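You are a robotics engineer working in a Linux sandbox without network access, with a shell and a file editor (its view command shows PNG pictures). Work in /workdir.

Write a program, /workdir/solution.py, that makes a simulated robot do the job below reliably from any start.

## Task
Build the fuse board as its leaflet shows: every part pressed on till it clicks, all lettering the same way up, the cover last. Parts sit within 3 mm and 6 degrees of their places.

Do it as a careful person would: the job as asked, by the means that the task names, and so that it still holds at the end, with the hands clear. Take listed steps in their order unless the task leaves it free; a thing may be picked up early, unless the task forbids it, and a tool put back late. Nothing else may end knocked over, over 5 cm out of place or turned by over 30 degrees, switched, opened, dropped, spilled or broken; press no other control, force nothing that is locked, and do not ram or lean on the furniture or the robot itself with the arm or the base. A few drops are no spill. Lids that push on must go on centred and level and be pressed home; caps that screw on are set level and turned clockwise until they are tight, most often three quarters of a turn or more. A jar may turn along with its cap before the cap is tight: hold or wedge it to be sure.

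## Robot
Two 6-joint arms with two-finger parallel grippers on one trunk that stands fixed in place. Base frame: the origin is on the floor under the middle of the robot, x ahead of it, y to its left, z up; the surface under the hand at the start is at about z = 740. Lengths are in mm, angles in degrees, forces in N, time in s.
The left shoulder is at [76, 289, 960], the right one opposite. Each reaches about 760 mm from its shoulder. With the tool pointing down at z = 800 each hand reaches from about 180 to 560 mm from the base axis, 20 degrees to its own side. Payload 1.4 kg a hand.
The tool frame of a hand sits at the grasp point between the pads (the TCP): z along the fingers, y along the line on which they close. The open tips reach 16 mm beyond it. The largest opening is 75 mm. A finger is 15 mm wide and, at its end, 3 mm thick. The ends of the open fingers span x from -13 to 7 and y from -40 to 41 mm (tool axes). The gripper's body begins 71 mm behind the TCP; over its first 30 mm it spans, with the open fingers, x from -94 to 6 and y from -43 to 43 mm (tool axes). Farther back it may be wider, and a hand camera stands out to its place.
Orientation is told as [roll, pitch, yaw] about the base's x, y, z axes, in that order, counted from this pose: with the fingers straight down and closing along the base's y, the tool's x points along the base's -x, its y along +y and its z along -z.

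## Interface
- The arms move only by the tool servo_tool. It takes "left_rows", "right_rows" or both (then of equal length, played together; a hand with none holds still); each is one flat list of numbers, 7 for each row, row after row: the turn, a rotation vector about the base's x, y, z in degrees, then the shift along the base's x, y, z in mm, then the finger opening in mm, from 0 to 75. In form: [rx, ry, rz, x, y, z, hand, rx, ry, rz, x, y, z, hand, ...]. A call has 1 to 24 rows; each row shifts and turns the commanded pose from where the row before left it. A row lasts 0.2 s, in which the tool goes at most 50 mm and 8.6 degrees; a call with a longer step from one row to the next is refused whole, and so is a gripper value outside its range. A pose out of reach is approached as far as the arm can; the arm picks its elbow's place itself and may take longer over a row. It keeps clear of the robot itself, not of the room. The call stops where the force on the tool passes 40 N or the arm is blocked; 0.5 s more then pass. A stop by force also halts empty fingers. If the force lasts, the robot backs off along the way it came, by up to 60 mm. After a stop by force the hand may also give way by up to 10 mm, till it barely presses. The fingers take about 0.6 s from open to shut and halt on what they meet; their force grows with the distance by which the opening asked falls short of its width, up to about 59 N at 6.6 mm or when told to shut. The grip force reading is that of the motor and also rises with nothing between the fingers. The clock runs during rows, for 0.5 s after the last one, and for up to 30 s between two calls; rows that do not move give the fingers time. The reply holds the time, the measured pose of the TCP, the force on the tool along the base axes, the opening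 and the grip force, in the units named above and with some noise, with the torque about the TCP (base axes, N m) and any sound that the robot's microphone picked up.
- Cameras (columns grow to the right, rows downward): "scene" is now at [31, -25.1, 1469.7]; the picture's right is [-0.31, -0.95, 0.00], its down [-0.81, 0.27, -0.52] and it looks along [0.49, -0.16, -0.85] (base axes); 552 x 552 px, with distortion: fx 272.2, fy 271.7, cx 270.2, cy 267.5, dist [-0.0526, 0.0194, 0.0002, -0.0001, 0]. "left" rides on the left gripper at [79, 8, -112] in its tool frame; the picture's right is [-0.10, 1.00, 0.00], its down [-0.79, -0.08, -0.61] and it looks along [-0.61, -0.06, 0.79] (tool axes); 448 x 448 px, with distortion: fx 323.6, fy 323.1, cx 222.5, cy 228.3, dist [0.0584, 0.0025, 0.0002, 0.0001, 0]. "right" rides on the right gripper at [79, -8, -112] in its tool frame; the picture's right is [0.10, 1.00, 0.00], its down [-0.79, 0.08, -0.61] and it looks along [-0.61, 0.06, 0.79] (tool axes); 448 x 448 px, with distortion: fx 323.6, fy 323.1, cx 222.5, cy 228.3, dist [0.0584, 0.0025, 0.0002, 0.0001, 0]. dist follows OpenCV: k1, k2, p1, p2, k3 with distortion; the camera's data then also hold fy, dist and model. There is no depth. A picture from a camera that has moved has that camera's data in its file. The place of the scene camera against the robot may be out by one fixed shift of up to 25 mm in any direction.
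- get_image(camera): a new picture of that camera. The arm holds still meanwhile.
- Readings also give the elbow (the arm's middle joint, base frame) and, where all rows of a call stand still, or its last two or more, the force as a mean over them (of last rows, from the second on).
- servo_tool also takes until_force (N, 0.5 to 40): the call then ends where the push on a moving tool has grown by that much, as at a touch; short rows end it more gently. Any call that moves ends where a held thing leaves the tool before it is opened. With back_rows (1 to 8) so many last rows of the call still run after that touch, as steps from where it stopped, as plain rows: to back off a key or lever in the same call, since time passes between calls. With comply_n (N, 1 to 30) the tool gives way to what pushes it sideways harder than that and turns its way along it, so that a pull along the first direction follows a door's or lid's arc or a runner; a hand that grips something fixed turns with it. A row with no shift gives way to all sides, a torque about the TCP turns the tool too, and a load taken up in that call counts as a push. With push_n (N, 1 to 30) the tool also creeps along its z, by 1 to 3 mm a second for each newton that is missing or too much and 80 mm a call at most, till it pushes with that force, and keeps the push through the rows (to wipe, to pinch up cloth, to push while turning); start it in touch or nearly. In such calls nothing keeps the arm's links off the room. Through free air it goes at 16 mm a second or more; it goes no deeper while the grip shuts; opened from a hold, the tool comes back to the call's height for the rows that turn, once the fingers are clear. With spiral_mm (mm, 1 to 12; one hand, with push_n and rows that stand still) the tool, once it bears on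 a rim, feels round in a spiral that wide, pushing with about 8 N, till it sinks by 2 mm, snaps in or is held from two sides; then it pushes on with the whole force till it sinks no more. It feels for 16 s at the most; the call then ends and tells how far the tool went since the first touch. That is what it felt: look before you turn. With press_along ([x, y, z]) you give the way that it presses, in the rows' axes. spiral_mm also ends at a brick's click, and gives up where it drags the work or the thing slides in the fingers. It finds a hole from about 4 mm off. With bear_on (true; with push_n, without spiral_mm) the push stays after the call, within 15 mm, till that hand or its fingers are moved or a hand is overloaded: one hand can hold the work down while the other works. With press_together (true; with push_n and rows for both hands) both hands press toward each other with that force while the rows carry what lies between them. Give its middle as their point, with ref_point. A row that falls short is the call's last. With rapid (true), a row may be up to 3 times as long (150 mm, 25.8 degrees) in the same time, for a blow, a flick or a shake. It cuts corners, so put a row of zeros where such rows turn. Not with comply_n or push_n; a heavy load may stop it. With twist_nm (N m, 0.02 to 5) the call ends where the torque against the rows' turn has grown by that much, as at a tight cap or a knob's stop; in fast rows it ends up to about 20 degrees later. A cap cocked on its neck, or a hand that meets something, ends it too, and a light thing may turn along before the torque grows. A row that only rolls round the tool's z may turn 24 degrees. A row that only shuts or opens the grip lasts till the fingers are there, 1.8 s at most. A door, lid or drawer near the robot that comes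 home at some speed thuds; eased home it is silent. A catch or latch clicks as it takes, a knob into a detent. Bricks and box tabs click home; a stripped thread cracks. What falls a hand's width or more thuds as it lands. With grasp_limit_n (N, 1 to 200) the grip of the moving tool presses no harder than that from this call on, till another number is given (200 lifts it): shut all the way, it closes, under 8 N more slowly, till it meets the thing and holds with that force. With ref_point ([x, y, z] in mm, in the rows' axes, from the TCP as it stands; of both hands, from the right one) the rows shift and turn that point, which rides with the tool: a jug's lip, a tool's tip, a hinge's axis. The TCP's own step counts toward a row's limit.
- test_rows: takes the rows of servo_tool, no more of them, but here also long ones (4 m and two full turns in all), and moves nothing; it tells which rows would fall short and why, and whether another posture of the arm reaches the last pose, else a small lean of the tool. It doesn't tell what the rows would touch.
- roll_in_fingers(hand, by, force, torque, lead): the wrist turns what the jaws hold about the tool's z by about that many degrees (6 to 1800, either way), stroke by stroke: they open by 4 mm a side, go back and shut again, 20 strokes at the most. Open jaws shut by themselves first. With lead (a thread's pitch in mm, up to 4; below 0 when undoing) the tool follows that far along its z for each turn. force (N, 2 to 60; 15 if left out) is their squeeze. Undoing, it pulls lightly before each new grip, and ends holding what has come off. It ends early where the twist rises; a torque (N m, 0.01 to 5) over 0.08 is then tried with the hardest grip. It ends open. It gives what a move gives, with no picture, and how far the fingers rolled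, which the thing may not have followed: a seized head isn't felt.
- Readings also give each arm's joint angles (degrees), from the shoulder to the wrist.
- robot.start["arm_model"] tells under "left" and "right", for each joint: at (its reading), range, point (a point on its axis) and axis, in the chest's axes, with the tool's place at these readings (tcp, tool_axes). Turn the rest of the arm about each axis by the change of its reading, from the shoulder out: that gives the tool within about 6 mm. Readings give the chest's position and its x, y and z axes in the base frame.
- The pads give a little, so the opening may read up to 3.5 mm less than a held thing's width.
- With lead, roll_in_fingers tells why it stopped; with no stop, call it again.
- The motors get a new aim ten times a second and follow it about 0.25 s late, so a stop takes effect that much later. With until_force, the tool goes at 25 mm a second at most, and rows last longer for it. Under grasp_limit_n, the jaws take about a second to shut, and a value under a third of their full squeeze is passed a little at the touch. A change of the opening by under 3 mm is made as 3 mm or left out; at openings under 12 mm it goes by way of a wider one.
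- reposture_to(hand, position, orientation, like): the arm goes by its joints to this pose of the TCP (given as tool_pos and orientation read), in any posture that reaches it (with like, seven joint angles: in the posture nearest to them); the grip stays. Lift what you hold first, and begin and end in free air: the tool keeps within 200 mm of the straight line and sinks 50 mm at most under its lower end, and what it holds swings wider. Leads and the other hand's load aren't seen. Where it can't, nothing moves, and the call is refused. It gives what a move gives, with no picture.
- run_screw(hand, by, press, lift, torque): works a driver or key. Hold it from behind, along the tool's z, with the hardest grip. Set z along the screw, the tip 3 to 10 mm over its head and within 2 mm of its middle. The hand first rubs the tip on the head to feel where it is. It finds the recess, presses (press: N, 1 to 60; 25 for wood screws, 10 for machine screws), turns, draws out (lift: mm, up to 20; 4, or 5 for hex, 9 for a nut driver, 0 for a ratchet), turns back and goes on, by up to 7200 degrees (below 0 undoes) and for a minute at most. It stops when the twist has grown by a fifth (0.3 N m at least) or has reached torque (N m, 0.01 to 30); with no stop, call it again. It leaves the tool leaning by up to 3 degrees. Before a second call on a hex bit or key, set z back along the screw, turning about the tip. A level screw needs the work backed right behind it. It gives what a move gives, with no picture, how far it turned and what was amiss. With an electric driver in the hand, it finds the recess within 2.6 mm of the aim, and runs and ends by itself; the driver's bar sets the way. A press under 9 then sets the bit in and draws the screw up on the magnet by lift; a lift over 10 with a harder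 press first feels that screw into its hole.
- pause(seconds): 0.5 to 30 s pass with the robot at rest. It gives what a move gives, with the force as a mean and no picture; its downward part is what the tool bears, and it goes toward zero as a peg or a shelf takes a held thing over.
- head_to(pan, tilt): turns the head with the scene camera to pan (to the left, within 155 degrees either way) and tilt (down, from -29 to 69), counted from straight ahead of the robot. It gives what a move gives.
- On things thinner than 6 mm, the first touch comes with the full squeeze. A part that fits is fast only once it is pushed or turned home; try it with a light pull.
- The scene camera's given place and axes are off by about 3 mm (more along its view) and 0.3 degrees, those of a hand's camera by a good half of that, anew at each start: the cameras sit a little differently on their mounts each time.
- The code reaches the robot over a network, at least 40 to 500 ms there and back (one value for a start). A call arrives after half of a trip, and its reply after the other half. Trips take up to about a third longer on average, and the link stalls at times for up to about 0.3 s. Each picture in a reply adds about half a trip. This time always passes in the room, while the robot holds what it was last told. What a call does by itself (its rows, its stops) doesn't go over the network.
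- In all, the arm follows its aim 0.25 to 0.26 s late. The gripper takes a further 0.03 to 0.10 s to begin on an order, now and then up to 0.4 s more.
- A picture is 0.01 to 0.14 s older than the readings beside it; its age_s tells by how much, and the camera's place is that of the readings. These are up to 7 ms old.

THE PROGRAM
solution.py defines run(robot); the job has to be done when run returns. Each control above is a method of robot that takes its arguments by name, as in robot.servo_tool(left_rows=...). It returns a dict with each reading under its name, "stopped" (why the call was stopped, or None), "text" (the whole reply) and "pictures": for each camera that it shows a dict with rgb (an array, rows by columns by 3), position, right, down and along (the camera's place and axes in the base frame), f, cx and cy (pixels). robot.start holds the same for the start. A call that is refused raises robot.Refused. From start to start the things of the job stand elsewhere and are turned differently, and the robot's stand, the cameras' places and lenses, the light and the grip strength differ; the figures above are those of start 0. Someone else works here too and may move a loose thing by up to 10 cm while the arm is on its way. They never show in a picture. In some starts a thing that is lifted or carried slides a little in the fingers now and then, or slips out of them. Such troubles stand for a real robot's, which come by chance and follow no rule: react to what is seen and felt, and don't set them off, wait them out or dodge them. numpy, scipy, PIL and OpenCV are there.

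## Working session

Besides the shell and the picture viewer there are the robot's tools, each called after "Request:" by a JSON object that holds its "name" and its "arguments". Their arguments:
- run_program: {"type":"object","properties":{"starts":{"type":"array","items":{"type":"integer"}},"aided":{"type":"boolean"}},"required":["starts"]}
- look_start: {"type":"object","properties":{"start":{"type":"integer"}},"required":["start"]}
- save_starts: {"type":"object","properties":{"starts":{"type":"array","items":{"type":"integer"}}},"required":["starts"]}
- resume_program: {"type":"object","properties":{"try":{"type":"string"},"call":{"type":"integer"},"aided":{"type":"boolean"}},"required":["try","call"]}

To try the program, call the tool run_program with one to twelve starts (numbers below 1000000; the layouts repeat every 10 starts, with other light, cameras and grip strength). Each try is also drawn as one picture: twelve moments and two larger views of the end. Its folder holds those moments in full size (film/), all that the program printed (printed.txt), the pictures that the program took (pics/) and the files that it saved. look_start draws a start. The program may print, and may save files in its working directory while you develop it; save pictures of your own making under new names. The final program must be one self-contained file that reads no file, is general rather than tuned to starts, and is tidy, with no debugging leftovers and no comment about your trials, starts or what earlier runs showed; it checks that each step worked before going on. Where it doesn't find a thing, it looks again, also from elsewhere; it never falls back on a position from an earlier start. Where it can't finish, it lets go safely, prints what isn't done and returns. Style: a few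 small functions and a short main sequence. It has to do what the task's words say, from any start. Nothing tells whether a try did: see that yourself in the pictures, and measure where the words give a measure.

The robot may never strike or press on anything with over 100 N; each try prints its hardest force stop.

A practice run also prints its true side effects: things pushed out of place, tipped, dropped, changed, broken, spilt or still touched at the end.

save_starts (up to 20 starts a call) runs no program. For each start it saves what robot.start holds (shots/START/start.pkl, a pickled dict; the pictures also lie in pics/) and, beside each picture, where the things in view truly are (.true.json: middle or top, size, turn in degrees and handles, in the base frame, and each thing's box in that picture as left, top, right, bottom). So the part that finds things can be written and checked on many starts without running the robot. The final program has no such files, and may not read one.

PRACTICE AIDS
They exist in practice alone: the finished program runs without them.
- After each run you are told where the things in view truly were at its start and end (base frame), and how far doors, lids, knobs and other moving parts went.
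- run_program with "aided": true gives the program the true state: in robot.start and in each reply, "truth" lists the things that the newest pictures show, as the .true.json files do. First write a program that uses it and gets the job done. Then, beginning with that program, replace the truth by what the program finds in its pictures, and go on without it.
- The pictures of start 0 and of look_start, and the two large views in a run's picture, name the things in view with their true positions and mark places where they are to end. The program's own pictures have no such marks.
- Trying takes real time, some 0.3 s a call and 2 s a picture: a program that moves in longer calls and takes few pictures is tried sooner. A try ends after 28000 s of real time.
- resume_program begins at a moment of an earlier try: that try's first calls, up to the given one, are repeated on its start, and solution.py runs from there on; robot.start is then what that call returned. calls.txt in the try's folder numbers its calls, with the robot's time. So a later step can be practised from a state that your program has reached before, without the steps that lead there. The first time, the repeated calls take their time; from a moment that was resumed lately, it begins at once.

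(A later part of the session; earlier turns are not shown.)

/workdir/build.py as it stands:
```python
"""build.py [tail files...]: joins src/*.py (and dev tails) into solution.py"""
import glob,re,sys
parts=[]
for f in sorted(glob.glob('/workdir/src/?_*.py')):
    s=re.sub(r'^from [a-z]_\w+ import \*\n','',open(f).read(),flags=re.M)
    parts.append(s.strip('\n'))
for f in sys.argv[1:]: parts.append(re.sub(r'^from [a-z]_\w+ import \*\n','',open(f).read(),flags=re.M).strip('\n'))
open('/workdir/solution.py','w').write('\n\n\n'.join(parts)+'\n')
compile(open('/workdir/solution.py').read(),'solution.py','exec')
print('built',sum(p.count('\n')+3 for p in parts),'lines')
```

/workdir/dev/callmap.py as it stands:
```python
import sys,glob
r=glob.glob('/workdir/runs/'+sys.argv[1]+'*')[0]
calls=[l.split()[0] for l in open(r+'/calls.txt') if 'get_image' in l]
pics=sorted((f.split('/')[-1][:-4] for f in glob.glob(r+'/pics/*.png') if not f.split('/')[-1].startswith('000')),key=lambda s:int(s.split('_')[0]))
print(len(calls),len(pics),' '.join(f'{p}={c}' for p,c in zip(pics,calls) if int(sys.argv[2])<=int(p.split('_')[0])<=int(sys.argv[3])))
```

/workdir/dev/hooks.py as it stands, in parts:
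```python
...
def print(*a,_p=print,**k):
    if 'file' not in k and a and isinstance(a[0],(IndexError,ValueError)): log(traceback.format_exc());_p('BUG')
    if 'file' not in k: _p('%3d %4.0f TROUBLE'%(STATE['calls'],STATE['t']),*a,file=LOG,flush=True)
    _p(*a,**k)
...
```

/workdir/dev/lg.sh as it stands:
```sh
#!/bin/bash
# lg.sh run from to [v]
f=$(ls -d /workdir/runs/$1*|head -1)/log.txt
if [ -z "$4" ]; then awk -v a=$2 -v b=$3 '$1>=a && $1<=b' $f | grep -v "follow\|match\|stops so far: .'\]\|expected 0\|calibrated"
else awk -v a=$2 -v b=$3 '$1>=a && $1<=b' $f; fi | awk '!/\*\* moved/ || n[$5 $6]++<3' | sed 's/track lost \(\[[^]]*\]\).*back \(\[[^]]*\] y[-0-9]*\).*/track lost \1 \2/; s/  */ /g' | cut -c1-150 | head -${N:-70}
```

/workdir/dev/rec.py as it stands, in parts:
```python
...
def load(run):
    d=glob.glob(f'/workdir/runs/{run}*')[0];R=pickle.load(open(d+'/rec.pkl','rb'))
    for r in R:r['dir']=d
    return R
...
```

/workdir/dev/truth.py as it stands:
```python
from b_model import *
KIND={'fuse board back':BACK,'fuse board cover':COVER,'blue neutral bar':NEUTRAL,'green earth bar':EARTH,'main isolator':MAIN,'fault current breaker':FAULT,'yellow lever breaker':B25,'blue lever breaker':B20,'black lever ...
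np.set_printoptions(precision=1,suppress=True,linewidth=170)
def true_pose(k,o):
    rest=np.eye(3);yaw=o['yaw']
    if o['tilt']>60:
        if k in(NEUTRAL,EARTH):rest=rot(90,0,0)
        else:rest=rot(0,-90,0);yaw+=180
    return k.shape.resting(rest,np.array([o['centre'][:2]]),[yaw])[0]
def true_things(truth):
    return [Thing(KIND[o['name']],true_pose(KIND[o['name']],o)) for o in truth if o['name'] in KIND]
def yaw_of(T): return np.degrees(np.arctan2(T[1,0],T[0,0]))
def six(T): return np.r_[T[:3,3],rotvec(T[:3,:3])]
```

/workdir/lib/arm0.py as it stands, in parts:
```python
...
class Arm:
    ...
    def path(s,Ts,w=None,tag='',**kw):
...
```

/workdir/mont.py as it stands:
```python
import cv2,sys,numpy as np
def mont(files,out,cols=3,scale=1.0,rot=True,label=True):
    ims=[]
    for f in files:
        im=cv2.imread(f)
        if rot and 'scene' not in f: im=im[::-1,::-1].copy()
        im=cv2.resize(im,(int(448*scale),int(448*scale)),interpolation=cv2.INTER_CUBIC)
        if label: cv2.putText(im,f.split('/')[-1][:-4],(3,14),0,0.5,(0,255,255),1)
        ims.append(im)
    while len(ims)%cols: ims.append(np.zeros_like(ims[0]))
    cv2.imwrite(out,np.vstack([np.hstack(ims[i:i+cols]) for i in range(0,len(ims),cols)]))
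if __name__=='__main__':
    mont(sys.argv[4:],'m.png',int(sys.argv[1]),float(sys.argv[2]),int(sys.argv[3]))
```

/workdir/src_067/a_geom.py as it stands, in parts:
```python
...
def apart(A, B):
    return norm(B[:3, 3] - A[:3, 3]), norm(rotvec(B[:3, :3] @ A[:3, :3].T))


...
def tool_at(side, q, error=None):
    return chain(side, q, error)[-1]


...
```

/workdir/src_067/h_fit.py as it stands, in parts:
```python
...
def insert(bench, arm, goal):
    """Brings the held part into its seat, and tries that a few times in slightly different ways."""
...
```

```bash
cd /workdir && N=60 dev/lg.sh 068_start327 100 140 v | cut -c1-190; echo ......; N=40 dev/lg.sh 068_start327 205 228 v| cut -c1-190; echo ......;  N=50 dev/lg.sh 068_start327 622 665 v| cut -c1-190
```

```text
100 253 follow 30 1 r - err [-1.2 -1.3 2.8] [-0.34 0.1 -0.72 0.68 0.05 -0.33] F [4.5, -3.3, 2.5]
102 254 track lost [] [473.0, -166.0] y-74
102 254 PICK blue neutral bar [363.5 147.2] left x 90.0 lean 0 cost 20
104 264 follow 20 1 l - err [ 1.5 -2.4 1.1] [ 0.08 0.15 -0.44 0.04 -0.43 0.04] F [1.0, 0.2, 3.1]
105 264 match blue neutral bar 0.56 [ 4.4 -1.9 -3. -2.5 1.5 -0.2] pic 105
105 264 expected 0.61
105 264 identify blue neutral bar 0.62 [365.6 141.4 743.2] off [-0.1 -0.1] yaw -45 up 0.05 ['blue neutra [365.0, 146.0] y-46 t90 z740.0'] pic 105
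105 264 calibrated l [-0. 0.2 0.1 5.2 -0.3 0.2 21.9 0.9 -4.4] [365.6 141.6 743.3] tilt 2.8
106 268 follow 5 1 l - err [-1.2 -1.1 -0. ] [ 0.29 -0.19 0.28 -0.15 0.11 0.43] F [0.4, -1.1, 2.5]
107 268 match blue neutral bar 0.61 [-0.1 3. -0.5 -0.5 0.3 0.3] pic 107
108 270 follow 1 1 l - err [-0.1 -0.9 1. ] [ 0.06 -0.17 0.02 -0.01 -0.2 -0.21] F [0.0, -1.4, 3.1]
109 270 match blue neutral bar 0.61 [ 0.2 -0.1 -0.5 0.1 0.2 0.1] pic 109
110 273 follow 7 0 l - err [-0.1 -0.3 -0.9] [-0. 0.17 0. -0.17 -0.12 -0.17] F [1.4, 0.2, 3.6]
112 276 follow 3 1 l blue err [ 5.2 -0.7 0. ] [-0.01 0.16 -0.46 -0.55 0.39 0.16] F [1.6, -0.3, -2.9]
113 276 match blue neutral bar 0.63 [ 0.7 0.2 1.8 -0.1 -0.9 0.1] pic 113
113 276 held w 55.2 [ 0.6 0.2 0.9 -0.1 -1. 0.1]
113 276 PUT [369.2 207.2 746. ] yaw -33
114 279 follow 7 1 l blue err [-1.1 0.4 -1.1] [ 0.16 0.27 -0.11 0.28 0.35 0.19] F [5.8, -1.8, -1.8]
115 279 match blue neutral bar 0.64 [-0.4 -0.4 0.4 0.1 -0.2 0.1] pic 115
116 282 follow 3 0 l blue err [-0.7 -1.9 1.1] [ 0.18 -0.34 0.3 -0.21 -0.34 0.11] F [0.5, -2.0, 3.9]
117 283 follow 1 0 l blue err [1. 0.1 1.9] [ 0.09 -0.4 -0.06 0.19 0.28 -0.03] F [-5.8, 0.5, 2.8]
118 285 follow 2 0 l blue err [ 0.2 -0.8 1.9] [ 0.14 -0.37 -0.02 0.22 -0.01 -0.07] F [1.5, -0.5, 4.0]
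119 286 follow 1 0 l blue err [ 0.1 -1.1 5.9] [-0.04 -1.09 -0.01 0.89 -0.44 0.1 ] F [-0.6, -0.6, 8.5]
119 286 let_go [361. 193.8 754.2] [-0.6, -0.6, 8.5]
122 291 follow 4 0 l - err [-0.6 0. -1.9] [ 0.06 0.15 0.33 -0.52 0.08 0.05] F [-0.9, -2.0, -4.3]
123 296 follow 18 1 l - err [-3. -0.1 0.5] [-0.33 -0.37 0.28 0.23 0.16 -0.25] F [0.4, -2.0, -3.1]
125 297 track lost [] [473.0, -166.0] y-74
125 297 PICK blue neutral bar [361.6 194.1] left x 52.5 lean 38 cost 14
128 310 follow 29 1 l - err [-2.1 1.1 -2.2] [ 0.29 0.13 0.65 -0.6 0.11 0.35] F [-0.1, -0.1, 2.9]
129 310 match blue neutral bar 0.59 [-6.1 -8.7 -6.4 3.3 -2.8 -0.4] pic 129
129 310 expected 0.65
129 310 identify blue neutral bar 0.62 [358.8 189. 744.9] off [-0.2 -0.2] yaw -33 up -0.02 ['blue neutra [362.0, 195.0] y-33 t90 z740.0'] pic 129
129 310 calibrated l [-0. 0.3 0.1 5.1 -0.3 0.1 21.6 1.1 -3.6] [358.6 189.3 744.2] tilt 4.3
130 313 follow 4 1 l - err [-1.3 1.4 0.3] [-0.04 -0.33 0.41 0.02 -0.27 -0.22] F [-1.9, -1.1, 4.1]
131 313 match blue neutral bar 0.62 [-0.7 1.7 0.7 0.7 -0.1 0.5] pic 131
132 316 follow 7 0 l - err [-1.6 -3.5 5.8] [ 0.63 -1.2 0.01 1.26 -0.29 -0.01] F [-5.1, -1.9, 11.1]
133 318 TROUBLE the grip on the blue neutral bar failed
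133 318 let_go [352.4 177.2 763.1] [-4.7, -2.0, 10.5]
136 323 follow 4 0 l - err [ 1.8 0.2 -2.6] [-0.29 0.58 -0.22 -0.54 0.16 -0.15] F [0.8, 1.9, -4.7]
138 330 follow 29 1 l - err [-0.4 0.3 -2.3] [-0.29 -0.12 0.61 -0.58 -0.24 -0.13] F [0.1, -0.6, -4.2]
140 332 track lost [] [473.0, -166.0] y-74
140 332 PICK blue neutral bar [361.6 194.1] right x 45.0 lean 45 cost 19
......
206 472 follow 18 1 l green err [-1.2 -1. 0.2] [ 0.02 0.05 -0.04 0.27 -0.39 0.01] F [-0.2, -1.3, 2.3]
207 472 match green earth bar 0.60 [-0.6 0.4 -0.4 -0. -1.8 -0.1] pic 207
208 475 follow 4 0 l green err [-0.1 -1. 2.7] [ 0.16 -0.56 0.05 0.31 -0.05 -0.03] F [1.7, -1.7, 2.8]
209 476 follow 2 0 l green err [ 0.9 -0.7 2.3] [-0.1 -0.4 -0.01 0.02 -0.4 -0.56] F [1.6, -1.3, 3.1]
210 478 follow 2 0 l green err [ 1.1 -0.9 3.1] [ 0.19 -0.59 -0.08 0.29 0.1 -0.01] F [0.6, -0.3, 6.1]
211 480 follow 2 0 l green err [ 1.3 -1. 7.8] [-0.05 -1.37 -0.19 1.15 -0.35 -0.01] F [0.1, 0.4, 6.2]
211 480 let_go [364.1 196.2 759.2] [0.1, 0.4, 6.2]
214 484 follow 4 0 l - err [-2.9 0.7 -1.1] [ 0.04 -0.29 0.75 -0.41 0.1 -0.17] F [-0.3, -1.4, -3.6]
215 489 follow 18 1 l - err [-0.5 0.7 0. ] [-0.13 0.36 -0.28 0.3 0.12 -0.07] F [1.7, -0.6, -3.8]
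217 490 track lost [] [470.0, -169.0] y-74
217 490 PICK green earth bar [362.8 194.2] left x 52.5 lean 38 cost 14
220 503 follow 29 1 l - err [-0.5 1.4 -0.1] [-0.14 -0.33 0.45 -0.29 -0.18 -0.12] F [1.2, -0.8, 2.3]
221 503 match green earth bar 0.62 [-5.6 -8.6 -4.7 2.8 -2.1 -0.6] pic 221
221 503 expected 0.67
221 503 identify green earth bar 0.69 [360.4 188.8 744.5] off [0.1 0.1] yaw -33 up -0.07 ['green earth [364.0, 195.0] y-33 t90 z740.0'] pic 221
221 503 calibrated l [-0. 0.4 0.2 4.8 -0.4 -0.1 20.3 1.1 -2.6] [359.8 188.7 744.8] tilt 3.4
222 506 follow 4 1 l - err [-0.4 -0.3 1.3] [ 0.11 -0.28 0.1 0.12 0.03 0.12] F [-0.6, -1.8, 3.7]
223 506 match green earth bar 0.67 [-0.1 2.6 -1.7 0.4 -0.2 0.4] pic 223
224 509 follow 8 0 l - err [-2.4 -4.8 7. ] [ 1.08 -0.92 -0.46 2.2 0.1 0.39] F [-6.4, -4.3, 11.8]
225 511 TROUBLE the grip on the green earth bar failed
225 511 let_go [354.1 175.9 761.8] [-3.3, -3.7, 10.0]
228 516 follow 4 0 l - err [-0.9 -0.2 -1.6] [ 0.21 0.56 -0.24 0.14 0.13 0.53] F [1.5, 1.5, -4.5]
......
622 1331 follow 1 0 r green err [28.8 10.9 44.6] [-0.2 -4.79 -2.74 0.6 -3.56 -0.08] F [0.0, -1.3, 18.7]
623 1333 !! servo_tool ['heard: snap'] None
623 1333 follow 1 0 r green err [33. 13.8 49.9] [-0.03 -5.5 -2.98 0.61 -4. 0.26] F [2.2, -1.1, 23.2]
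623 1333 let_go [ 489.8 -223.2 803.4] [2.2, -1.1, 23.2]
626 1338 follow 4 0 r - err [ 0.5 0.5 -1. ] [ 0.04 0.52 -0.62 0.42 -0.07 -0.07] F [0.2, -0.9, -4.3]
626 1338 -> True
627 1342 follow 16 1 r - err [-0.8 0. 0.1] [-0.13 -0.01 0.02 0.12 -0.02 -0.05] F [5.3, -2.2, 2.4]
629 1344 track lost [] [473.0, -162.0] y-76
629 1344 PICK green breaker [712.5 132.7] left x -52.5 lean 53 cost 20
631 1355 follow 22 1 l - err [-8.4 -0.2 -7.6] [ 0.37 -0.94 3.11 -1.17 -0.11 -0.06] F [-9.6, 4.8, 0.8]
632 1355 match green breaker 0.53 [ 6.5 -2.4 -0.9 1.4 -3.3 2. ] pic 632
632 1355 expected 0.58
632 1355 identify green breaker 0.59 [721.7 132.3 782.2] off [ 0.5 -1.8] yaw -65 up 1.00 ['green lever [719.0, 132.0] y-63 t0 z740.0'] pic 632
632 1355 calibrated l [-0. 0.3 0.1 5.7 -0.7 0.3 24. 2.1 -3.3] [720.8 134.4 780.6] tilt 3.3
633 1358 follow 6 1 l - err [ 1.2 -2.3 -0.7] [ 0.12 -0.08 0.63 -1.27 -0.11 0.14] F [-13.2, 6.9, 1.4]
634 1358 match green breaker 0.40 [ 6.4 2.7 -1.2 -0.4 1. -0.5] pic 634
634 1358 match green breaker 0.41 [ 6.6 2.6 -1.1 -0.5 1.5 -1.4] pic 634
635 1362 follow 8 0 l - err [ 1.7 -5.6 4.4] [ 0.38 -1.23 2.13 -2.22 0. 0.34] F [-21.0, 4.8, 10.1]
637 1364 !! servo_tool ['stopped in row 2 (left hand): the force on the tool passed its limit at 40 N (the readings are from after the stop); the comm
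638 1365 TROUBLE the left arm stopped in row 2 (left hand): the force on the tool passed its limit at 40 N (the readings are from after the stop); the
638 1365 PUT [712.5 132.7 740. ] yaw -63
639 1368 follow 10 1 l green err [-0. 1.3 -2.7] [-0.12 0.46 -0.45 0.33 -0.02 0.08] F [3.7, -2.2, 0.6]
640 1368 match green breaker 0.05 [ 1.2 -0.1 1. -0.2 -0.1 0.4] pic 640
640 1368 match green breaker 0.05 [ 0.6 0. 2. -0.2 0.1 0.4] pic 640
641 1370 follow 3 0 l green err [-3.1 -1.5 -0.9] [ 0.16 0.11 -0.53 1.37 -0.31 -0.03] F [-0.5, 0.5, 2.7]
642 1372 follow 1 0 l green err [-4.7 2.9 -8.6] [-0.11 0.68 -0.26 1.35 -0.2 -0.23] F [-7.1, 2.3, 1.0]
643 1373 follow 1 0 l green err [-1.7 -1.1 0.5] [ 0.13 0.42 -1.37 1.76 -0.04 0.23] F [11.9, -5.6, -2.0]
644 1375 follow 1 0 l green err [-0.1 1.8 6.8] [-0.08 -0.06 -1.59 2.14 0.32 0.13] F [10.2, -4.7, -4.0]
644 1375 let_go [703.8 130.1 799.7] [10.2, -4.7, -4.0]
647 1379 follow 4 0 l - err [-1.1 1. 0.7] [ 0. -0.07 -0.14 0.65 0.22 0.29] F [14.0, -5.8, -3.2]
649 1386 follow 23 1 l - err [ 0.2 -2.2 1.4] [ 0.43 -0.38 0.01 0.23 0.04 0.39] F [4.7, 2.0, 2.9]
651 1387 track lost [] [473.0, -162.0] y-76
651 1387 PICK green breaker [701.9 145. ] left y -52.5 lean 53 cost 18
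653 1398 follow 20 1 l - err [-3.9 -3.5 -5.7] [0.43 0.29 0.28 0.46 0.37 0.23] F [-11.5, -1.1, 0.2]
654 1398 match green breaker 0.58 [ 0.2 5.8 -2.4 -2. -1.7 3.6] pic 654
654 1398 expected 0.35
654 1398 identify green breaker 0.15 [691.4 103.9 779. ] off [-16.4 -47. ] yaw -158 up 1.00 [] pic 654
654 1398 TROUBLE the green breaker is not as expected
655 1405 follow 20 1 l - err [0.8 0.2 2.5] [ 0.07 -0.38 -0.32 0.05 0.03 0.24] F [3.4, 2.4, 3.0]
657 1406 track lost [] [473.0, -162.0] y-76
659 1413 follow 19 1 l - err [-2.9 -0.1 -8.1] [ 0.04 0.79 -0.09 0.55 0.04 -0. ] F [-12.3, 0.6, -0.7]
660 1413 identify green breaker 0.74 [705.7 150.6 778. ] off [11.1 9.5] yaw -58 up 1.00 ['green lever [700.0, 150.0] y-58 t0 z740.0'] pic 660
660 1413 calibrated l [-0. 0.3 0.1 5.8 -0.6 0.4 24.5 2.2 -3.5] [705.8 150.7 777.9] tilt 0.5
661 1419 follow 20 1 l - err [-0.3 1.6 -0.6] [-0.2 0.15 -0.01 -0.16 0.2 -0.14] F [5.8, 3.1, 3.8]
663 1420 track lost [] [473.0, -162.0] y-76
663 1420 PICK green breaker [699. 147.3] left x -52.5 lean 53 cost 25
665 1432 follow 22 1 l - err [-0.2 0.2 -2.1] [-0. 0.78 -1.26 1.21 -0.01 -0.16] F [-11.5, 6.8, 0.3]
```

```bash
cd /workdir && N=40 dev/lg.sh 068_start323 478 500 v | cut -c1-190; echo ......; N=30 dev/lg.sh 068_start323 520 540 v| cut -c1-190; echo ....; grep -A22 "INSERT cover" runs/068_start323/log.txt | cut -c1-190;  grep -A16 "INSERT cover" runs/068_start321/log.txt | cut -c1-190
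```

```text
478 953 match board74 0.62 [-2.5 -0.7 -1.3 0.3 0. 0.7] pic 478
478 953 match blue breaker 0.63 [ 0.2 0.2 -0.4 -0. 0. -0.3] pic 478
478 953 off [0.2 0.7 1.2] [436.0, -168.0] y104 t y0 t0) blue (9.2,-0.2,6 y0 t0)
479 955 follow 1 0 r blue err [13.9 5.1 18.9] [ 0.18 -2.17 -1.36 0.09 1.14 -0.1 ] F [-2.2, 0.6, 12.3]
480 956 follow 1 0 r blue err [18.8 5.8 25.1] [ 0.22 -2.89 -1.8 0.18 1.81 -0.06] F [2.0, 2.9, 16.0]
481 958 follow 1 0 r blue err [23.8 6. 30.6] [ 0.22 -3.58 -2.13 0.16 2.57 -0.06] F [0.3, 3.1, 17.5]
482 959 follow 1 0 r blue err [29.1 6.7 36.4] [ 0.24 -4.27 -2.57 0.24 3.24 -0.04] F [-0.9, 0.2, 20.0]
483 961 !! servo_tool ['heard: snap'] None
483 961 follow 1 0 r blue err [34.1 7.1 41. ] [ 0.23 -4.97 -2.76 0.06 3.9 -0.04] F [1.3, 1.4, 21.3]
483 961 let_go [ 432.7 -154. 808.4] [1.3, 1.4, 21.3]
486 965 follow 4 0 r - err [-0.1 -0.4 -2.2] [-0.1 0.19 0.22 -0.33 -0.13 -0.09] F [0.0, 0.6, -4.1]
486 965 -> True
488 971 follow 22 1 r - err [-0.6 -1.1 -0.4] [-0.07 -0.18 0.23 -0.3 0.32 -0.09] F [3.6, -3.3, 2.0]
490 972 track lost [] [437.0, -168.0] y104
490 972 PICK black breaker [543.9 -7.1] right y 15.0 lean 15 cost 5
492 983 follow 22 1 r - err [-3. 1.9 -7.4] [ 0.3 -0.23 2.1 -1.39 -0.03 -0.35] F [-12.6, -4.9, -1.9]
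493 983 match black breaker 0.74 [11.1 4.3 7.9 0.9 0. 0.2] pic 493
493 983 expected 0.74
493 983 identify black breaker 0.69 [555.1 -1.3 785.8] off [ 0.1 -0. ] yaw -81 up 1.00 ['black lever [545.0, -7.0] y-82 t0 z740.0'] pic 493
493 983 calibrated r [-0. 0.3 0.1 4.4 0. 1.1 18.9 -0.7 0.6] [554.8 -1.2 785.6] tilt 0.9
494 986 follow 4 1 r - err [ 5.3 -0.6 -20. ] [-0.23 -1.44 7.53 -7.02 0.13 -0.15] F [-26.0, -9.7, -4.0]
495 986 match black breaker 0.19 [ 4.2 2.5 3.1 2.8 1.2 -0.2] pic 495
495 986 match black breaker 0.30 [11.8 14.5 18.7 -2.7 -3.8 0.5] pic 495
495 986 TROUBLE the right arm does not reach there
496 992 follow 21 1 r - err [ 2.4 -5.3 -16.4] [-1.39 1.29 2.47 -3.46 -1.61 -2.21] F [5.7, -3.4, 1.8]
498 994 track lost [] [437.0, -168.0] y104
498 994 PICK black breaker [430.7 -8. ] right y 22.5 lean 23 cost 9
......
520 1041 follow 1 0 r black err [17.9 4.1 30.8] [ 0.2 -3.46 -2.27 1.72 2.35 0.06] F [-1.1, -1.0, 16.6]
521 1043 follow 1 0 r black err [21.9 4.4 36.6] [ 0.26 -4.06 -2.8 2.2 3.06 0.22] F [-2.4, -0.2, 18.8]
522 1044 follow 1 0 r black err [25.7 4.6 42.2] [ 0.26 -4.76 -3.17 2.51 3.67 0.01] F [0.2, 0.8, 21.1]
523 1046 !! servo_tool ['heard: snap'] None
523 1046 follow 1 0 r black err [28.6 3.5 46.4] [ 0.23 -5.41 -3.23 2.74 4.42 -0.12] F [-2.1, 0.6, 24.5]
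523 1046 let_go [ 421.6 -129.2 810.7] [-2.1, 0.6, 24.5]
526 1050 follow 4 0 r - err [ 0.8 -1.2 -0.4] [-0.14 0.41 -0.53 0.51 0.15 0.04] F [1.2, -1.5, -2.6]
526 1050 -> True
528 1057 follow 23 1 r - err [-1.3 1.9 0.7] [ 0.19 -0.24 0.11 0.38 0.07 0.17] F [5.7, -1.6, 2.2]
530 1058 track lost [] [434.0, -169.0] y106
530 1058 PICK black breaker [550.8 -3.7] right y 22.5 lean 23 cost 8
532 1068 follow 22 1 r - err [ 4.6 6.1 -1.7] [ 0.53 -0.56 1.6 -3.2 0.25 0.02] F [-13.0, -3.9, -1.8]
533 1068 match black breaker 0.80 [ 8.8 1.1 3. 0.3 -0.1 2.6] pic 533
533 1068 expected 0.72
533 1068 identify black breaker 0.72 [558.4 -2.6 781.1] off [0. 0.] yaw -79 up 1.00 ['black lever [553.0, -7.0] y-80 t0 z740.0'] pic 533
533 1068 calibrated r [-0. 0.4 0.2 4.4 0.2 1.1 19.2 -0.2 1.3] [558.3 -2.8 780.6] tilt 0.2
534 1071 follow 4 1 r - err [ 5.1 -0.9 -17.4] [-0.25 -0.88 5.8 -5.79 0.07 0.15] F [-30.9, -10.8, -3.6]
535 1071 match black breaker 0.27 [ 1.1 5.2 -5.3 -1.3 -0.4 -0.4] pic 535
535 1071 match black breaker 0.28 [10.7 7.4 9.4 4.7 -3.1 2.8] pic 535
535 1071 TROUBLE the right arm does not reach there
536 1077 follow 22 1 r - err [12.9 0.1 -5.3] [-0.44 2.7 -1.38 -0.57 -3.69 -0.66] F [4.8, -3.2, 2.7]
538 1078 track lost [] [434.0, -169.0] y106
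538 1078 PICK black breaker [550.8 -3.7] right x -22.5 lean 23 cost 9
....
687 1352 INSERT cover q [14.1 40.6 86.1 47.8 89.8 86.8]
688 1357       follow 19 1 r cover err [-3.9  1.4 -1.4] [ 0.42 -0.11  0.52  0.23  0.26  0.22] F [0.2, 0.3, 0.4]
689 1357     match board109 0.60 [ 3.9 -3.8 -0.6  0.2  0.7  0.2] pic 689
689 1357     match cover 0.63 [-0.2  1.4  0.2  1.4  0.7  0.2] pic 689
689 1357    off [ 9.3  3.5 73.8] [433.0, -171.0] y106 t t0) fuse (9.5,0.4,77 y-180 t4)
690 1359       follow 1 1 r cover err [-0.7  0.6 -1.4] [0.2  0.17 0.02 0.05 0.25 0.16] F [11.2, 3.3, -1.4]
691 1361       follow 5 1 r cover err [ 0.8  0.6 -1.4] [-0.01  0.27 -0.1  -0.21 -0.17 -0.05] F [0.1, 0.9, 1.1]
692 1361     match board109 0.54 [ 0.8 -1.4  0.4  0.4 -0.4 -0.3] pic 692
692 1361     match cover 0.61 [-1.3 -1.4  0.2 -1.9 -0.6 -0.1] pic 692
692 1361    off [ 1.1 -3.2 27.9] [433.0, -171.0] y106 t 0) fuse (4.7,-5.5,34 y-180 t3)
694 1369       follow 32 0 r cover err [ 2.9  2.9 20.8] [-0.11 -1.86 -1.68  2.61 -1.02 -0.11] F [-0.2, 1.0, 11.7]
695 1369     match board109 0.57 [-0.9  0.5 -2.5 -0.  -0.9  0.2] pic 695
695 1369     match cover 0.62 [-0.4 -0.3  0.2  0.3 -0.6  0.1] pic 695
695 1369    off [-1.3  4.7 15.2] [433.0, -171.0] y106 t t0) fuse (1.1,3.8,27 y-180 t1)
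697 1373       follow 5 0 r cover err [-0.8  0.2 -3. ] [ 0.1   0.24  0.28 -0.33  0.12 -0.11] F [0.5, 0.3, -6.6]
698 1374       follow 2 1 r cover err [ 0.4 -3.3 -1.7] [-0.38  0.19  0.07 -0.02  0.15 -0.04] F [-9.6, -3.4, -2.5]
699 1374     match board109 0.57 [-1.3  1.6  4.7  0.6  0.9 -0.1] pic 699
699 1374     match cover 0.71 [-0.1  0.2 -0.2 -0.4 -0.1 -0.1] pic 699
699 1374    off [-4.6 -3.7 24.1] [433.0, -171.0] y106 t t0) fuse (0.3,-6.3,32 y179 t3)
701 1383       follow 32 0 r cover err [7.4 0.9 6.4] [-0.19 -0.45 -0.82 -0.33 -0.21 -0.09] F [2.2, 0.7, 4.3]
702 1383     match board109 0.53 [ 1.2 -0.6 -2.6  0.2  0.3 -0.2] pic 702
702 1383     match cover 0.75 [ 1.6  0.6  1.3  1.5  0.2 -0.2] pic 702
702 1383    off [-2.6  1.  -0.8] [433.0, -171.0] y106 t t0) fuse (0.0,0.0,13 y-180 t0)
821 1493 INSERT cover q [ 23.5  34.8  96.8  48.1  89.6 -61.3]
823 1502       follow 22 1 r cover err [-1.6  1.4 -2.6] [ 0.09  0.34  0.06  0.02 -0.45  0.02] F [0.1, 0.0, 0.8]
824 1502     match board109 0.56 [ 2.1  1.2 -1.   0.1  0.5  0.2] pic 824
824 1502     match cover 0.77 [-0.3  0.5 -0.4  0.6  0.7  0.2] pic 824
824 1502    off [ 2.6 -6.  66.9] [472.0, -190.0] y-94 t 0) fuse (2.6,-7.8,70 y-180 t4)
825 1504       follow 1 1 r cover err [-0.4  1.9  0.8] [ 0.28 -0.03 -0.15  0.13 -0.02  0.19] F [-8.6, -2.5, -3.3]
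826 1505       follow 4 1 r cover err [-1.   1.9  0.8] [ 0.26 -0.14 -0.02  0.15 -0.16  0.08] F [-0.7, 1.9, 0.9]
827 1505     match board109 0.61 [ 0.4 -2.   1.5  0.2  1.  -0.4] pic 827
827 1505     match cover 0.68 [-0.4 -0.3  0.5 -1.2 -0.8 -0.1] pic 827
827 1505    off [-4.  -4.2 29.8] [472.0, -190.0] y-94 t ) fuse (-2.6,-6.2,34 y-180 t4)
829 1514    ** moved green lever breaker [ 467. -270.  785.  -95.    1.] -> [ 470. -272.  785.  -95.    6.]
829 1514       follow 32 0 r cover err [ 5.8 -0.7 16.6] [ 0.53 -1.76 -1.07  1.42  2.24  0.46] F [-8.4, -2.4, 5.0]
830 1514     match board109 0.59 [ 0.  -0.3  0.3  0.2  0.6 -0. ] pic 830
830 1514     match cover 0.79 [ 0.1  0.7 -0.1  1.3  0.3  0.2] pic 830
830 1514    off [ 1.6  2.7 11.5] [472.0, -190.0] y-94 t t0) fuse (0.9,1.1,19 y-180 t2)
832 1517    ** moved green lever breaker [ 470. -272.  785.  -95.    6.] -> [ 466. -270.  785.  -95.    0.]
832 1517       follow 5 0 r cover err [ 0.5 -0.7 -0.7] [-0.18  0.3  -0.29  0.17 -0.1   0.12] F [-0.4, -1.4, -5.0]
```

```bash
cd /workdir && cat src/a_geom.py; python3 - <<'E'
import pickle,glob,numpy as np,sys
sys.path.insert(0,'/workdir/src')
from a_geom import *
np.set_printoptions(precision=1,suppress=True,linewidth=170)
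R=[]
for f in glob.glob('/workdir/runs/0[456]*/fol.pkl'):
    for side,held,q,goal,b,fr in pickle.load(open(f,'rb')):
        R.append(np.r_[goal,q-goal,apart(tool_at(side,q),tool_at(side,goal))[0]])
R=np.array(R);print(len(R))
for a in range(10,70,3):
    m=(R[:,2]>=a)&(R[:,2]<a+3)
    if m.any(): print(a,m.sum(),'q3 err',np.percentile(R[m,8],[10,50,90,100]),'pos',np.percentile(R[m,12],[50,90,100]))
E
```

```text
"""Builds the fuse board.

The head camera finds the things on the table. A planner chooses grasps and, where a part lies on its
side or too far off, places to put it down on the way. Each grasp and each fit is steered by matching
a model of the thing to the hand camera's picture. A part is hooked into its place and pressed till it clicks.
"""
import itertools
from collections import Counter, namedtuple

import cv2
import numpy as np
from numpy.linalg import inv, norm
from scipy.optimize import least_squares
from scipy.spatial.transform import Rotation

TABLE = 740.0
UP = np.array([0, 0, 1.0])


class Trouble(Exception):
    """A step did not work; look again and try anew."""


# ---------------------------------------------------------------- poses (4 x 4, mm and degrees)

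def rot(*vector):
    return Rotation.from_rotvec(vector, degrees=True).as_matrix()


def rotvec(R):
    return Rotation.from_matrix(R).as_rotvec(degrees=True)


def pose(place=(0, 0, 0), R=np.eye(3)):
    T = np.eye(4)
    T[:3, :3], T[:3, 3] = R, place
    return T


def apply(T, points):
    return points @ np.swapaxes(T[..., :3, :3], -1, -2) + (T[:3, 3] if T.ndim == 2 else T[..., None, :3, 3])


def unit(v):
    return v / np.maximum(norm(v, axis=-1, keepdims=True), 1e-9)


def raised(T, height):
    return pose((0, 0, height)) @ T


def backed(tool, way):
    return tool @ pose((0, 0, -way))


def nudged(T, change, about):
    """T shifted by change[:3] and turned by change[3:] about a point."""
    R = rot(*change[3:])
    return pose(about - R @ about + change[:3], R) @ T


def apart(A, B):
    return norm(B[:3, 3] - A[:3, 3]), norm(rotvec(B[:3, :3] @ A[:3, :3].T))


def between(A, B, share):
    turn = rotvec(B[:3, :3] @ A[:3, :3].T)
    return pose(A[:3, 3] + share * (B[:3, 3] - A[:3, 3]), rot(*share * turn) @ A[:3, :3])


# ---------------------------------------------------------------- the arms' kinematics

SIDES = ('right', 'left')
DOWN = np.diag([-1.0, 1, -1])
SHOULDER = {'left': np.array([60, 300, 960.0]), 'right': np.array([60, -300, 960.0])}
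SENSE = {'left': np.array([-1, 1, 1, 1, -1, -1]), 'right': np.ones(6)}
ZERO = np.array([0, 0, 90, 90, 90, 0])
LOW, HIGH = np.array([-148, -88, 2, -88, 2, -118]), np.array([173, 118, 175, 88, 178, 118])
AXES = np.array([(0, 0, 1), (0, 1, 0), (0, 1, 0), (0, 1, 0), (-1, 0, 0), (0, 0, -1)])
LINKS = [(0, 0, 0), (20, 0, 0), (0, 0, 264), (245, 0, 60), (0, 0, -74), (0, 0, 0)]
STAND_CORNER, INWARD_SWING = (162, 440, 853), 73
HAND_BALLS = np.array([(85, 0, -120, 21), (-44, 0, -170, 45), (-44, 0, -87, 54), (-73, 47, -61, 27),
                       (-73, -47, -61, 27), (-13, 24, -37, 45), (-13, -24, -37, 45)], float)
WRIST = np.array([-44, 0, -166.3])

# How far each arm's joints (6 angles) and shoulder (a shift) truly stand from their readings; learnt on the job.
NO_ERROR = np.zeros(9)
ERRORS = {'left': NO_ERROR, 'right': NO_ERROR}


def chain(side, q, error=None):
    """The frames of the six joints and of the tool."""
    error = ERRORS[side] if error is None else error
    turns = Rotation.from_rotvec(AXES * ((q + error[:6] - ZERO) * SENSE[side])[:, None], degrees=True).as_matrix()
    frames = [pose(SHOULDER[side] + error[6:])]
    for link, turn in zip(LINKS, turns):
        frames.append(frames[-1] @ pose(link, turn))
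    return frames[1:] + [frames[-1] @ pose(-DOWN @ WRIST, DOWN)]


def tool_at(side, q, error=None):
    return chain(side, q, error)[-1]


def joints_for(side, T, error=None):
    """Joint angles for tool poses; nan where they are out of reach."""
    R, error = T[..., :3, :3], ERRORS[side] if error is None else error
    x, y, z = np.moveaxis(T[..., :3, 3] + R @ WRIST - SHOULDER[side] - error[6:], -1, 0)
    swing = np.arctan2(y, x)
    c, s, M = np.cos(swing)[..., None], np.sin(swing)[..., None], R @ DOWN
    out, across = c * M[..., 0, :] + s * M[..., 1, :], c * M[..., 1, :] - s * M[..., 0, :]
    pitch = np.arctan2(out[..., 2], M[..., 2, 2])
    r, z = np.hypot(x, y) - 20 + 74 * np.sin(pitch), z + 74 * np.cos(pitch)
    upper, fore = 264, np.hypot(245, 60)
    bend = (r * r + z * z - upper ** 2 - fore ** 2) / (2 * upper * fore)
    bend = np.arccos(np.where(abs(bend) <= 1, bend, np.nan))
    shoulder = np.arctan2(r, z) - np.arctan2(fore * np.sin(bend), upper + fore * np.cos(bend))
    elbow = bend - np.arctan2(245, 60)
    angles = [swing, shoulder, elbow, pitch - shoulder - elbow,
              np.arcsin(np.clip(across[..., 2], -1, 1)), -np.arctan2(across[..., 0], across[..., 1])]
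    return ZERO + SENSE[side] * np.degrees(np.stack(angles, -1)) - error[:6]


def leeway(side, T):
    """Roughly the degrees left to a joint's limit, to the stretched elbow, or to the robot's own trunk and stand."""
    q, balls = joints_for(side, T), apply(T, HAND_BALLS[:, :3])
    balls[..., 1] = abs(balls[..., 1])
    post = norm(balls[..., :2] - SHOULDER['left'][:2], axis=-1) - 45
    stand = np.minimum(norm(np.maximum(0, balls - STAND_CORNER), axis=-1), post)
    room = np.min([(q - LOW).min(-1), (HIGH - q).min(-1), (q[..., 2] - 22) / 2, (INWARD_SWING - q[..., 0]) * 2,
                   (stand - HAND_BALLS[:, 3]).min(-1) / 4], 0)
    return np.where(np.isnan(room), -99, room)
12501
19 3 q3 err [5.3 5.8 7.2 7.5] pos [20.5 26.6 28.1]
25 1 q3 err [1.2 1.2 1.2 1.2] pos [11.2 11.2 11.2]
28 8 q3 err [-2.7  0.2  2.2  2.5] pos [ 6.6 14.  15.1]
31 15 q3 err [-1.8  0.1  1.5  1.9] pos [ 6.1  9.6 30.3]
34 37 q3 err [-1.2  0.4  1.5  3.4] pos [ 4.9 15.2 21.8]
37 56 q3 err [-1.1  0.   1.5  2. ] pos [ 4.3  9.8 22.6]
40 51 q3 err [-1.1  0.   1.1  1.2] pos [ 3.6  9.2 28.6]
43 77 q3 err [-1.2 -0.   1.   1.8] pos [ 3.3 10.3 23. ]
46 147 q3 err [-1.1  0.1  1.   2.6] pos [ 3.4  7.  12.9]
49 190 q3 err [-1.1  0.   0.9  3. ] pos [ 3.5  7.1 30.9]
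52 238 q3 err [-0.8  0.1  0.8  2.4] pos [ 3.   6.2 14.8]
55 348 q3 err [-0.8  0.   0.7  1.7] pos [3.  6.1 9.4]
58 430 q3 err [-0.8  0.1  0.8  3.1] pos [ 3.1  6.4 11.4]
61 492 q3 err [-0.7  0.1  0.7  2.9] pos [ 2.8  5.6 11.4]
64 493 q3 err [-0.7  0.   0.7  2. ] pos [2.8 5.5 9.4]
67 505 q3 err [-0.6 -0.   0.7  1.5] pos [ 2.5  5.3 11.4]
```

```bash
cd /workdir && grep " 31[3-9]\.. s" runs/068_start327/calls.txt; cat > dev/x9.py <<'E'
def run(robot):
    r=robot.start;print(r['left_width'],r['left_ft_force'],r['left_tool_pos'],r['left_orientation'],r['left_grip_force'])
    r=robot.get_image(camera='left');print([ (o['name'],o['centre'],o['yaw'],o['tilt']) for o in r['truth'] if 'bar' in o['name']])
    robot.get_image(camera='scene')
    r=robot.servo_tool(left_rows=[0,0,0,0,0,0,0]*4);print(r['left_width'],r['left_ft_force'],r['left_tool_pos'])
E
python3 build.py dev/truth.py dev/x9.py
```

```text
131 313.1 s get_image
132 315.9 s servo_tool
133 317.8 s servo_tool
134 319.2 s servo_tool
built 1703 lines
```

Request:
{"name": "resume_program", "arguments": {"try": "068_start327", "call": 133, "aided": true}}

```text
start 327: the program ran to its end; ended at 320 s after 3 calls; force stops 0; side effects: wf neutral is still touched; picture: runs/069_start327/film.png
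truly, at the start (base frame, mm): fuse board back middle [494.0, -150.0, 752.0], turned 1.0 degrees; blue neutral bar middle [333.0, -211.0, 746.0], turned -89.0 degrees; green earth bar middle [321.0, -3.0, 746.0], turned -167.0 degrees; main isolator middle [585.0, -462.0, 758.0], turned 102.0 degrees; fault current breaker middle [569.0, -316.0, 758.0], turned 20.0 degrees; yellow lever breaker middle [456.0, -19.0, 778.0], turned -83.0 degrees; blue lever breaker middle [558.0, 104.0, 778.0], turned -113.0 degrees; black lever breaker middle [591.0, -12.0, 778.0], turned -107.0 degrees; black lever breaker middle [418.0, 74.0, 778.0], turned -66.0 degrees; green lever breaker middle [719.0, 132.0, 778.0], turned -63.0 degrees; green lever breaker middle [517.0, 46.0, 778.0], turned -101.0 degrees; fuse board cover middle [370.0, -415.0, 771.0], turned 82.0 degrees; screw foot middle [405.0, 410.0, 766.0], turned -90.0 degrees; screw foot middle [485.0, 410.0, 766.0], turned -90.0 degrees; screw foot middle [405.0, 330.0, 766.0], turned -90.0 degrees; thick pine block middle [445.0, 370.0, 753.0], turned -90.0 degrees
truly, at the end (base frame, mm): fuse board back middle [473.0, -166.0, 752.0], turned -74.0 degrees; blue neutral bar middle [365.0, 195.0, 746.0], turned -33.0 degrees; green earth bar middle [321.0, -3.0, 746.0], turned -167.0 degrees; main isolator middle [585.0, -462.0, 758.0], turned 102.0 degrees; fault current breaker middle [569.0, -316.0, 758.0], turned 20.0 degrees; yellow lever breaker middle [456.0, -19.0, 778.0], turned -83.0 degrees; blue lever breaker middle [558.0, 104.0, 778.0], turned -113.0 degrees; black lever breaker middle [591.0, -12.0, 778.0], turned -107.0 degrees; black lever breaker middle [418.0, 74.0, 778.0], turned -66.0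 degrees; green lever breaker middle [719.0, 132.0, 778.0], turned -63.0 degrees; green lever breaker middle [517.0, 46.0, 778.0], turned -101.0 degrees; fuse board cover middle [370.0, -415.0, 771.0], turned 82.0 degrees; leg socket middle [590.0, 410.0, 759.0], turned -71.0 degrees
50.4 [-3.8, -1.7, 9.4] [341.5, 163.2, 764.0] [7.3, 40.7, -119.3] 59.6
[('blue neutral bar', [365.0, 195.0, 746.0], -33.0, 90), ('green earth bar', [321.0, -3.0, 746.0], -167.0, 90)]
50.4 [-4.3, -2.2, 10.1] [341.5, 163.2, 764.0]
```

```bash
cd /workdir && ls runs/069*/pics; python3 dev/callmap.py 068_start327 1 150 | tr ' ' '\n' | grep "=129\|=131"
```

```text
168_left.json
168_left.png
169_scene.json
169_scene.png
```

```bash
cd /workdir && ls runs/068_start327/pics | sort -n | grep png | sed -n '38,56p' | tr '\n' ' '; python3 mont.py 2 1.4 1 runs/069*/pics/168_left.png $(ls runs/068_start327/pics/16[3-7]_left.png | tail -1)
```

```text
159_left.png 170_scene.png 174_right.png 176_right.png 179_right.png 183_right.png 186_right.png 197_scene.png 201_right.png 203_right.png 208_right.png 210_right.png 213_right.png 216_right.png 226_scene.png 230_left.png 232_left.png 234_left.png 239_left.png ls: cannot access 'runs/068_start327/pics/16[3-7]_left.png': No such file or directory
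```

View /workdir/m.png

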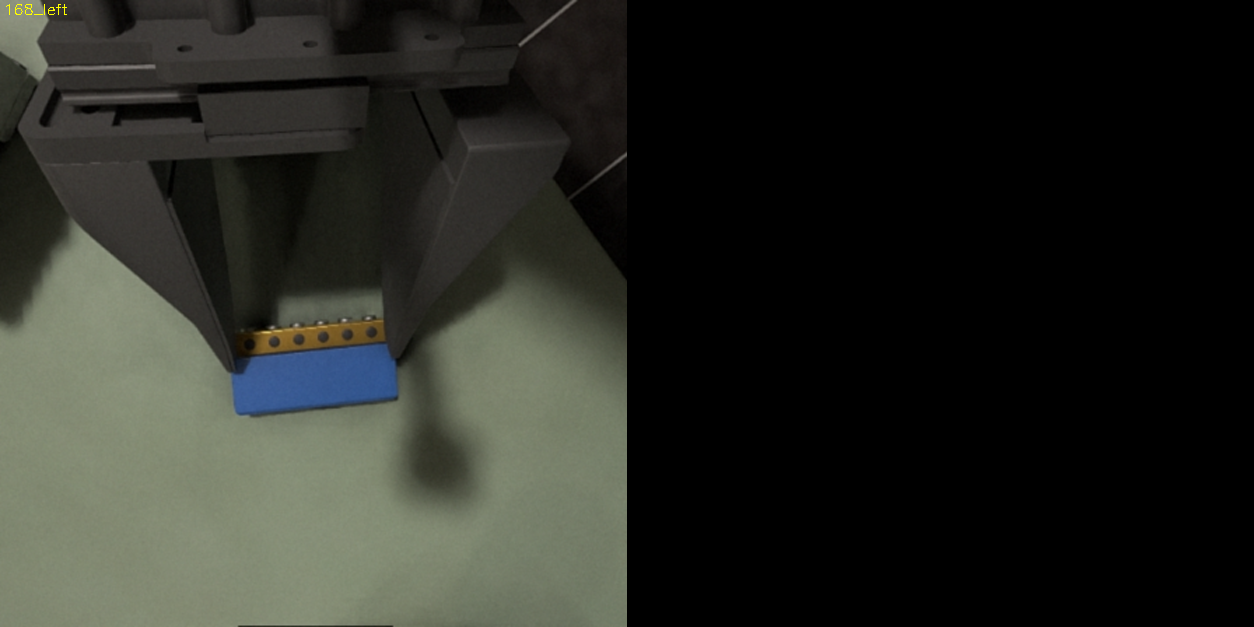

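```bash
cd /workdir && awk '$1>=770 && $1<=872' runs/068_start321/log.txt | grep -v "match\|follow\|calibrated\|expected 0" | cut -c1-330
```

```text
771 1405   let_go [ 484.1 -117.6  830.4] [-1.7, 0.1, 1.1]
774 1409   clicks 9
774 1409 PRESS green earth bar (45, 60, 4) clicks 9
789 1438    !! servo_tool ['stopped in row 7 (right hand): the arm was blocked (hand on something outside); the commanded pose is now the measured one'] stopped in row 7 (right hand): the arm was blocked (hand on something outside); the commanded pose is now the measured one
791 1440   let_go [ 528.2 -236.8  788.9] [-0.3, -0.5, 0.6]
794 1444   clicks 9
794 1444 PRESS blue neutral bar (-45, 60, 4) clicks 9
808 1472    !! servo_tool ['stopped in row 7 (right hand): the arm was blocked (hand on something outside); the commanded pose is now the measured one'] stopped in row 7 (right hand): the arm was blocked (hand on something outside); the commanded pose is now the measured one
809 1472   let_go [ 536.5 -155.7  790.3] [1.1, 0.7, 2.9]
812 1476   clicks 9
812 1476 PICK cover [ 366.5 -456.2] right y 0.0 lean 0 cost 1
815 1485     identify cover 0.51 [ 362.4 -457.2  772.9] off [-0. -0.] yaw 104 up 1.00 ['fuse board  [364.0, -456.0] y-75 t0 z740.0'] pic 815
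821 1493   held w 5.6 [ 1.2 -0.   1.3 -0.   0.3  0. ]
821 1493 INSERT cover q [ 23.5  34.8  96.8  48.1  89.6 -61.3]
824 1502    off [ 2.6 -6.  66.9] [472.0, -190.0] y-94 t 0) fuse (2.6,-7.8,70 y-180 t4)
827 1505    off [-4.  -4.2 29.8] [472.0, -190.0] y-94 t ) fuse (-2.6,-6.2,34 y-180 t4)
829 1514    ** moved green lever breaker [ 467. -270.  785.  -95.    1.] -> [ 470. -272.  785.  -95.    6.]
830 1514    off [ 1.6  2.7 11.5] [472.0, -190.0] y-94 t t0) fuse (0.9,1.1,19 y-180 t2)
832 1517    ** moved green lever breaker [ 470. -272.  785.  -95.    6.] -> [ 466. -270.  785.  -95.    0.]
834 1518    off [ 1.1 -4.4 27.6] [472.0, -190.0] y-94 t 0) fuse (2.4,-5.8,36 y-180 t2)
837 1526    off [-1.3  0.3  0.1] [472.0, -190.0] y-94 t 0) fuse (-0.1,1.0,13 y-180 t1)
837 1526   let_go [ 419.1 -185.4  822.3] [-9.4, -3.8, 0.3]
840 1532   -> True
843 1538   track lost [] shift [ -4.    4.9 -13.1] back [472.0, -190.0] y-94 t0 main (-72.2,1.0,5 y1 t0) fault(-36.1,0.5,5 y0 t0) yello(-9.0,0.4,5 y0 t0) blue (9.0,0.6,5 y0 t0) black(45.1,0.1,5 y-1 t0) black(27.1,-0.1,5 y-1 t0) green(80.2,-0.4,7 y0 t0) green(62.1,0.3,5 y-1 t0) fuse (-0.1,1.0,13 y-180 t0)
843 1538 PRESS green breaker (81, 0, 5.3) clicks 9
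856 1558    !! servo_tool ['heard: snap'] None
856 1558   let_go [ 464.2 -272.7  819.8] [-1.0, -0.8, 28.2]
859 1562   clicks 10
859 1562 PRESS cover (0, 0, 12) clicks 10
868 1580    !! servo_tool ['heard: snap'] None
868 1580   let_go [ 468.5 -188.7  813.8] [6.8, 0.9, 20.4]
871 1584   clicks 11
872 1589 TROUBLE The fuse board is built.
872 1589 TROUBLE calls 872 t 1589.2 cpu 137
```

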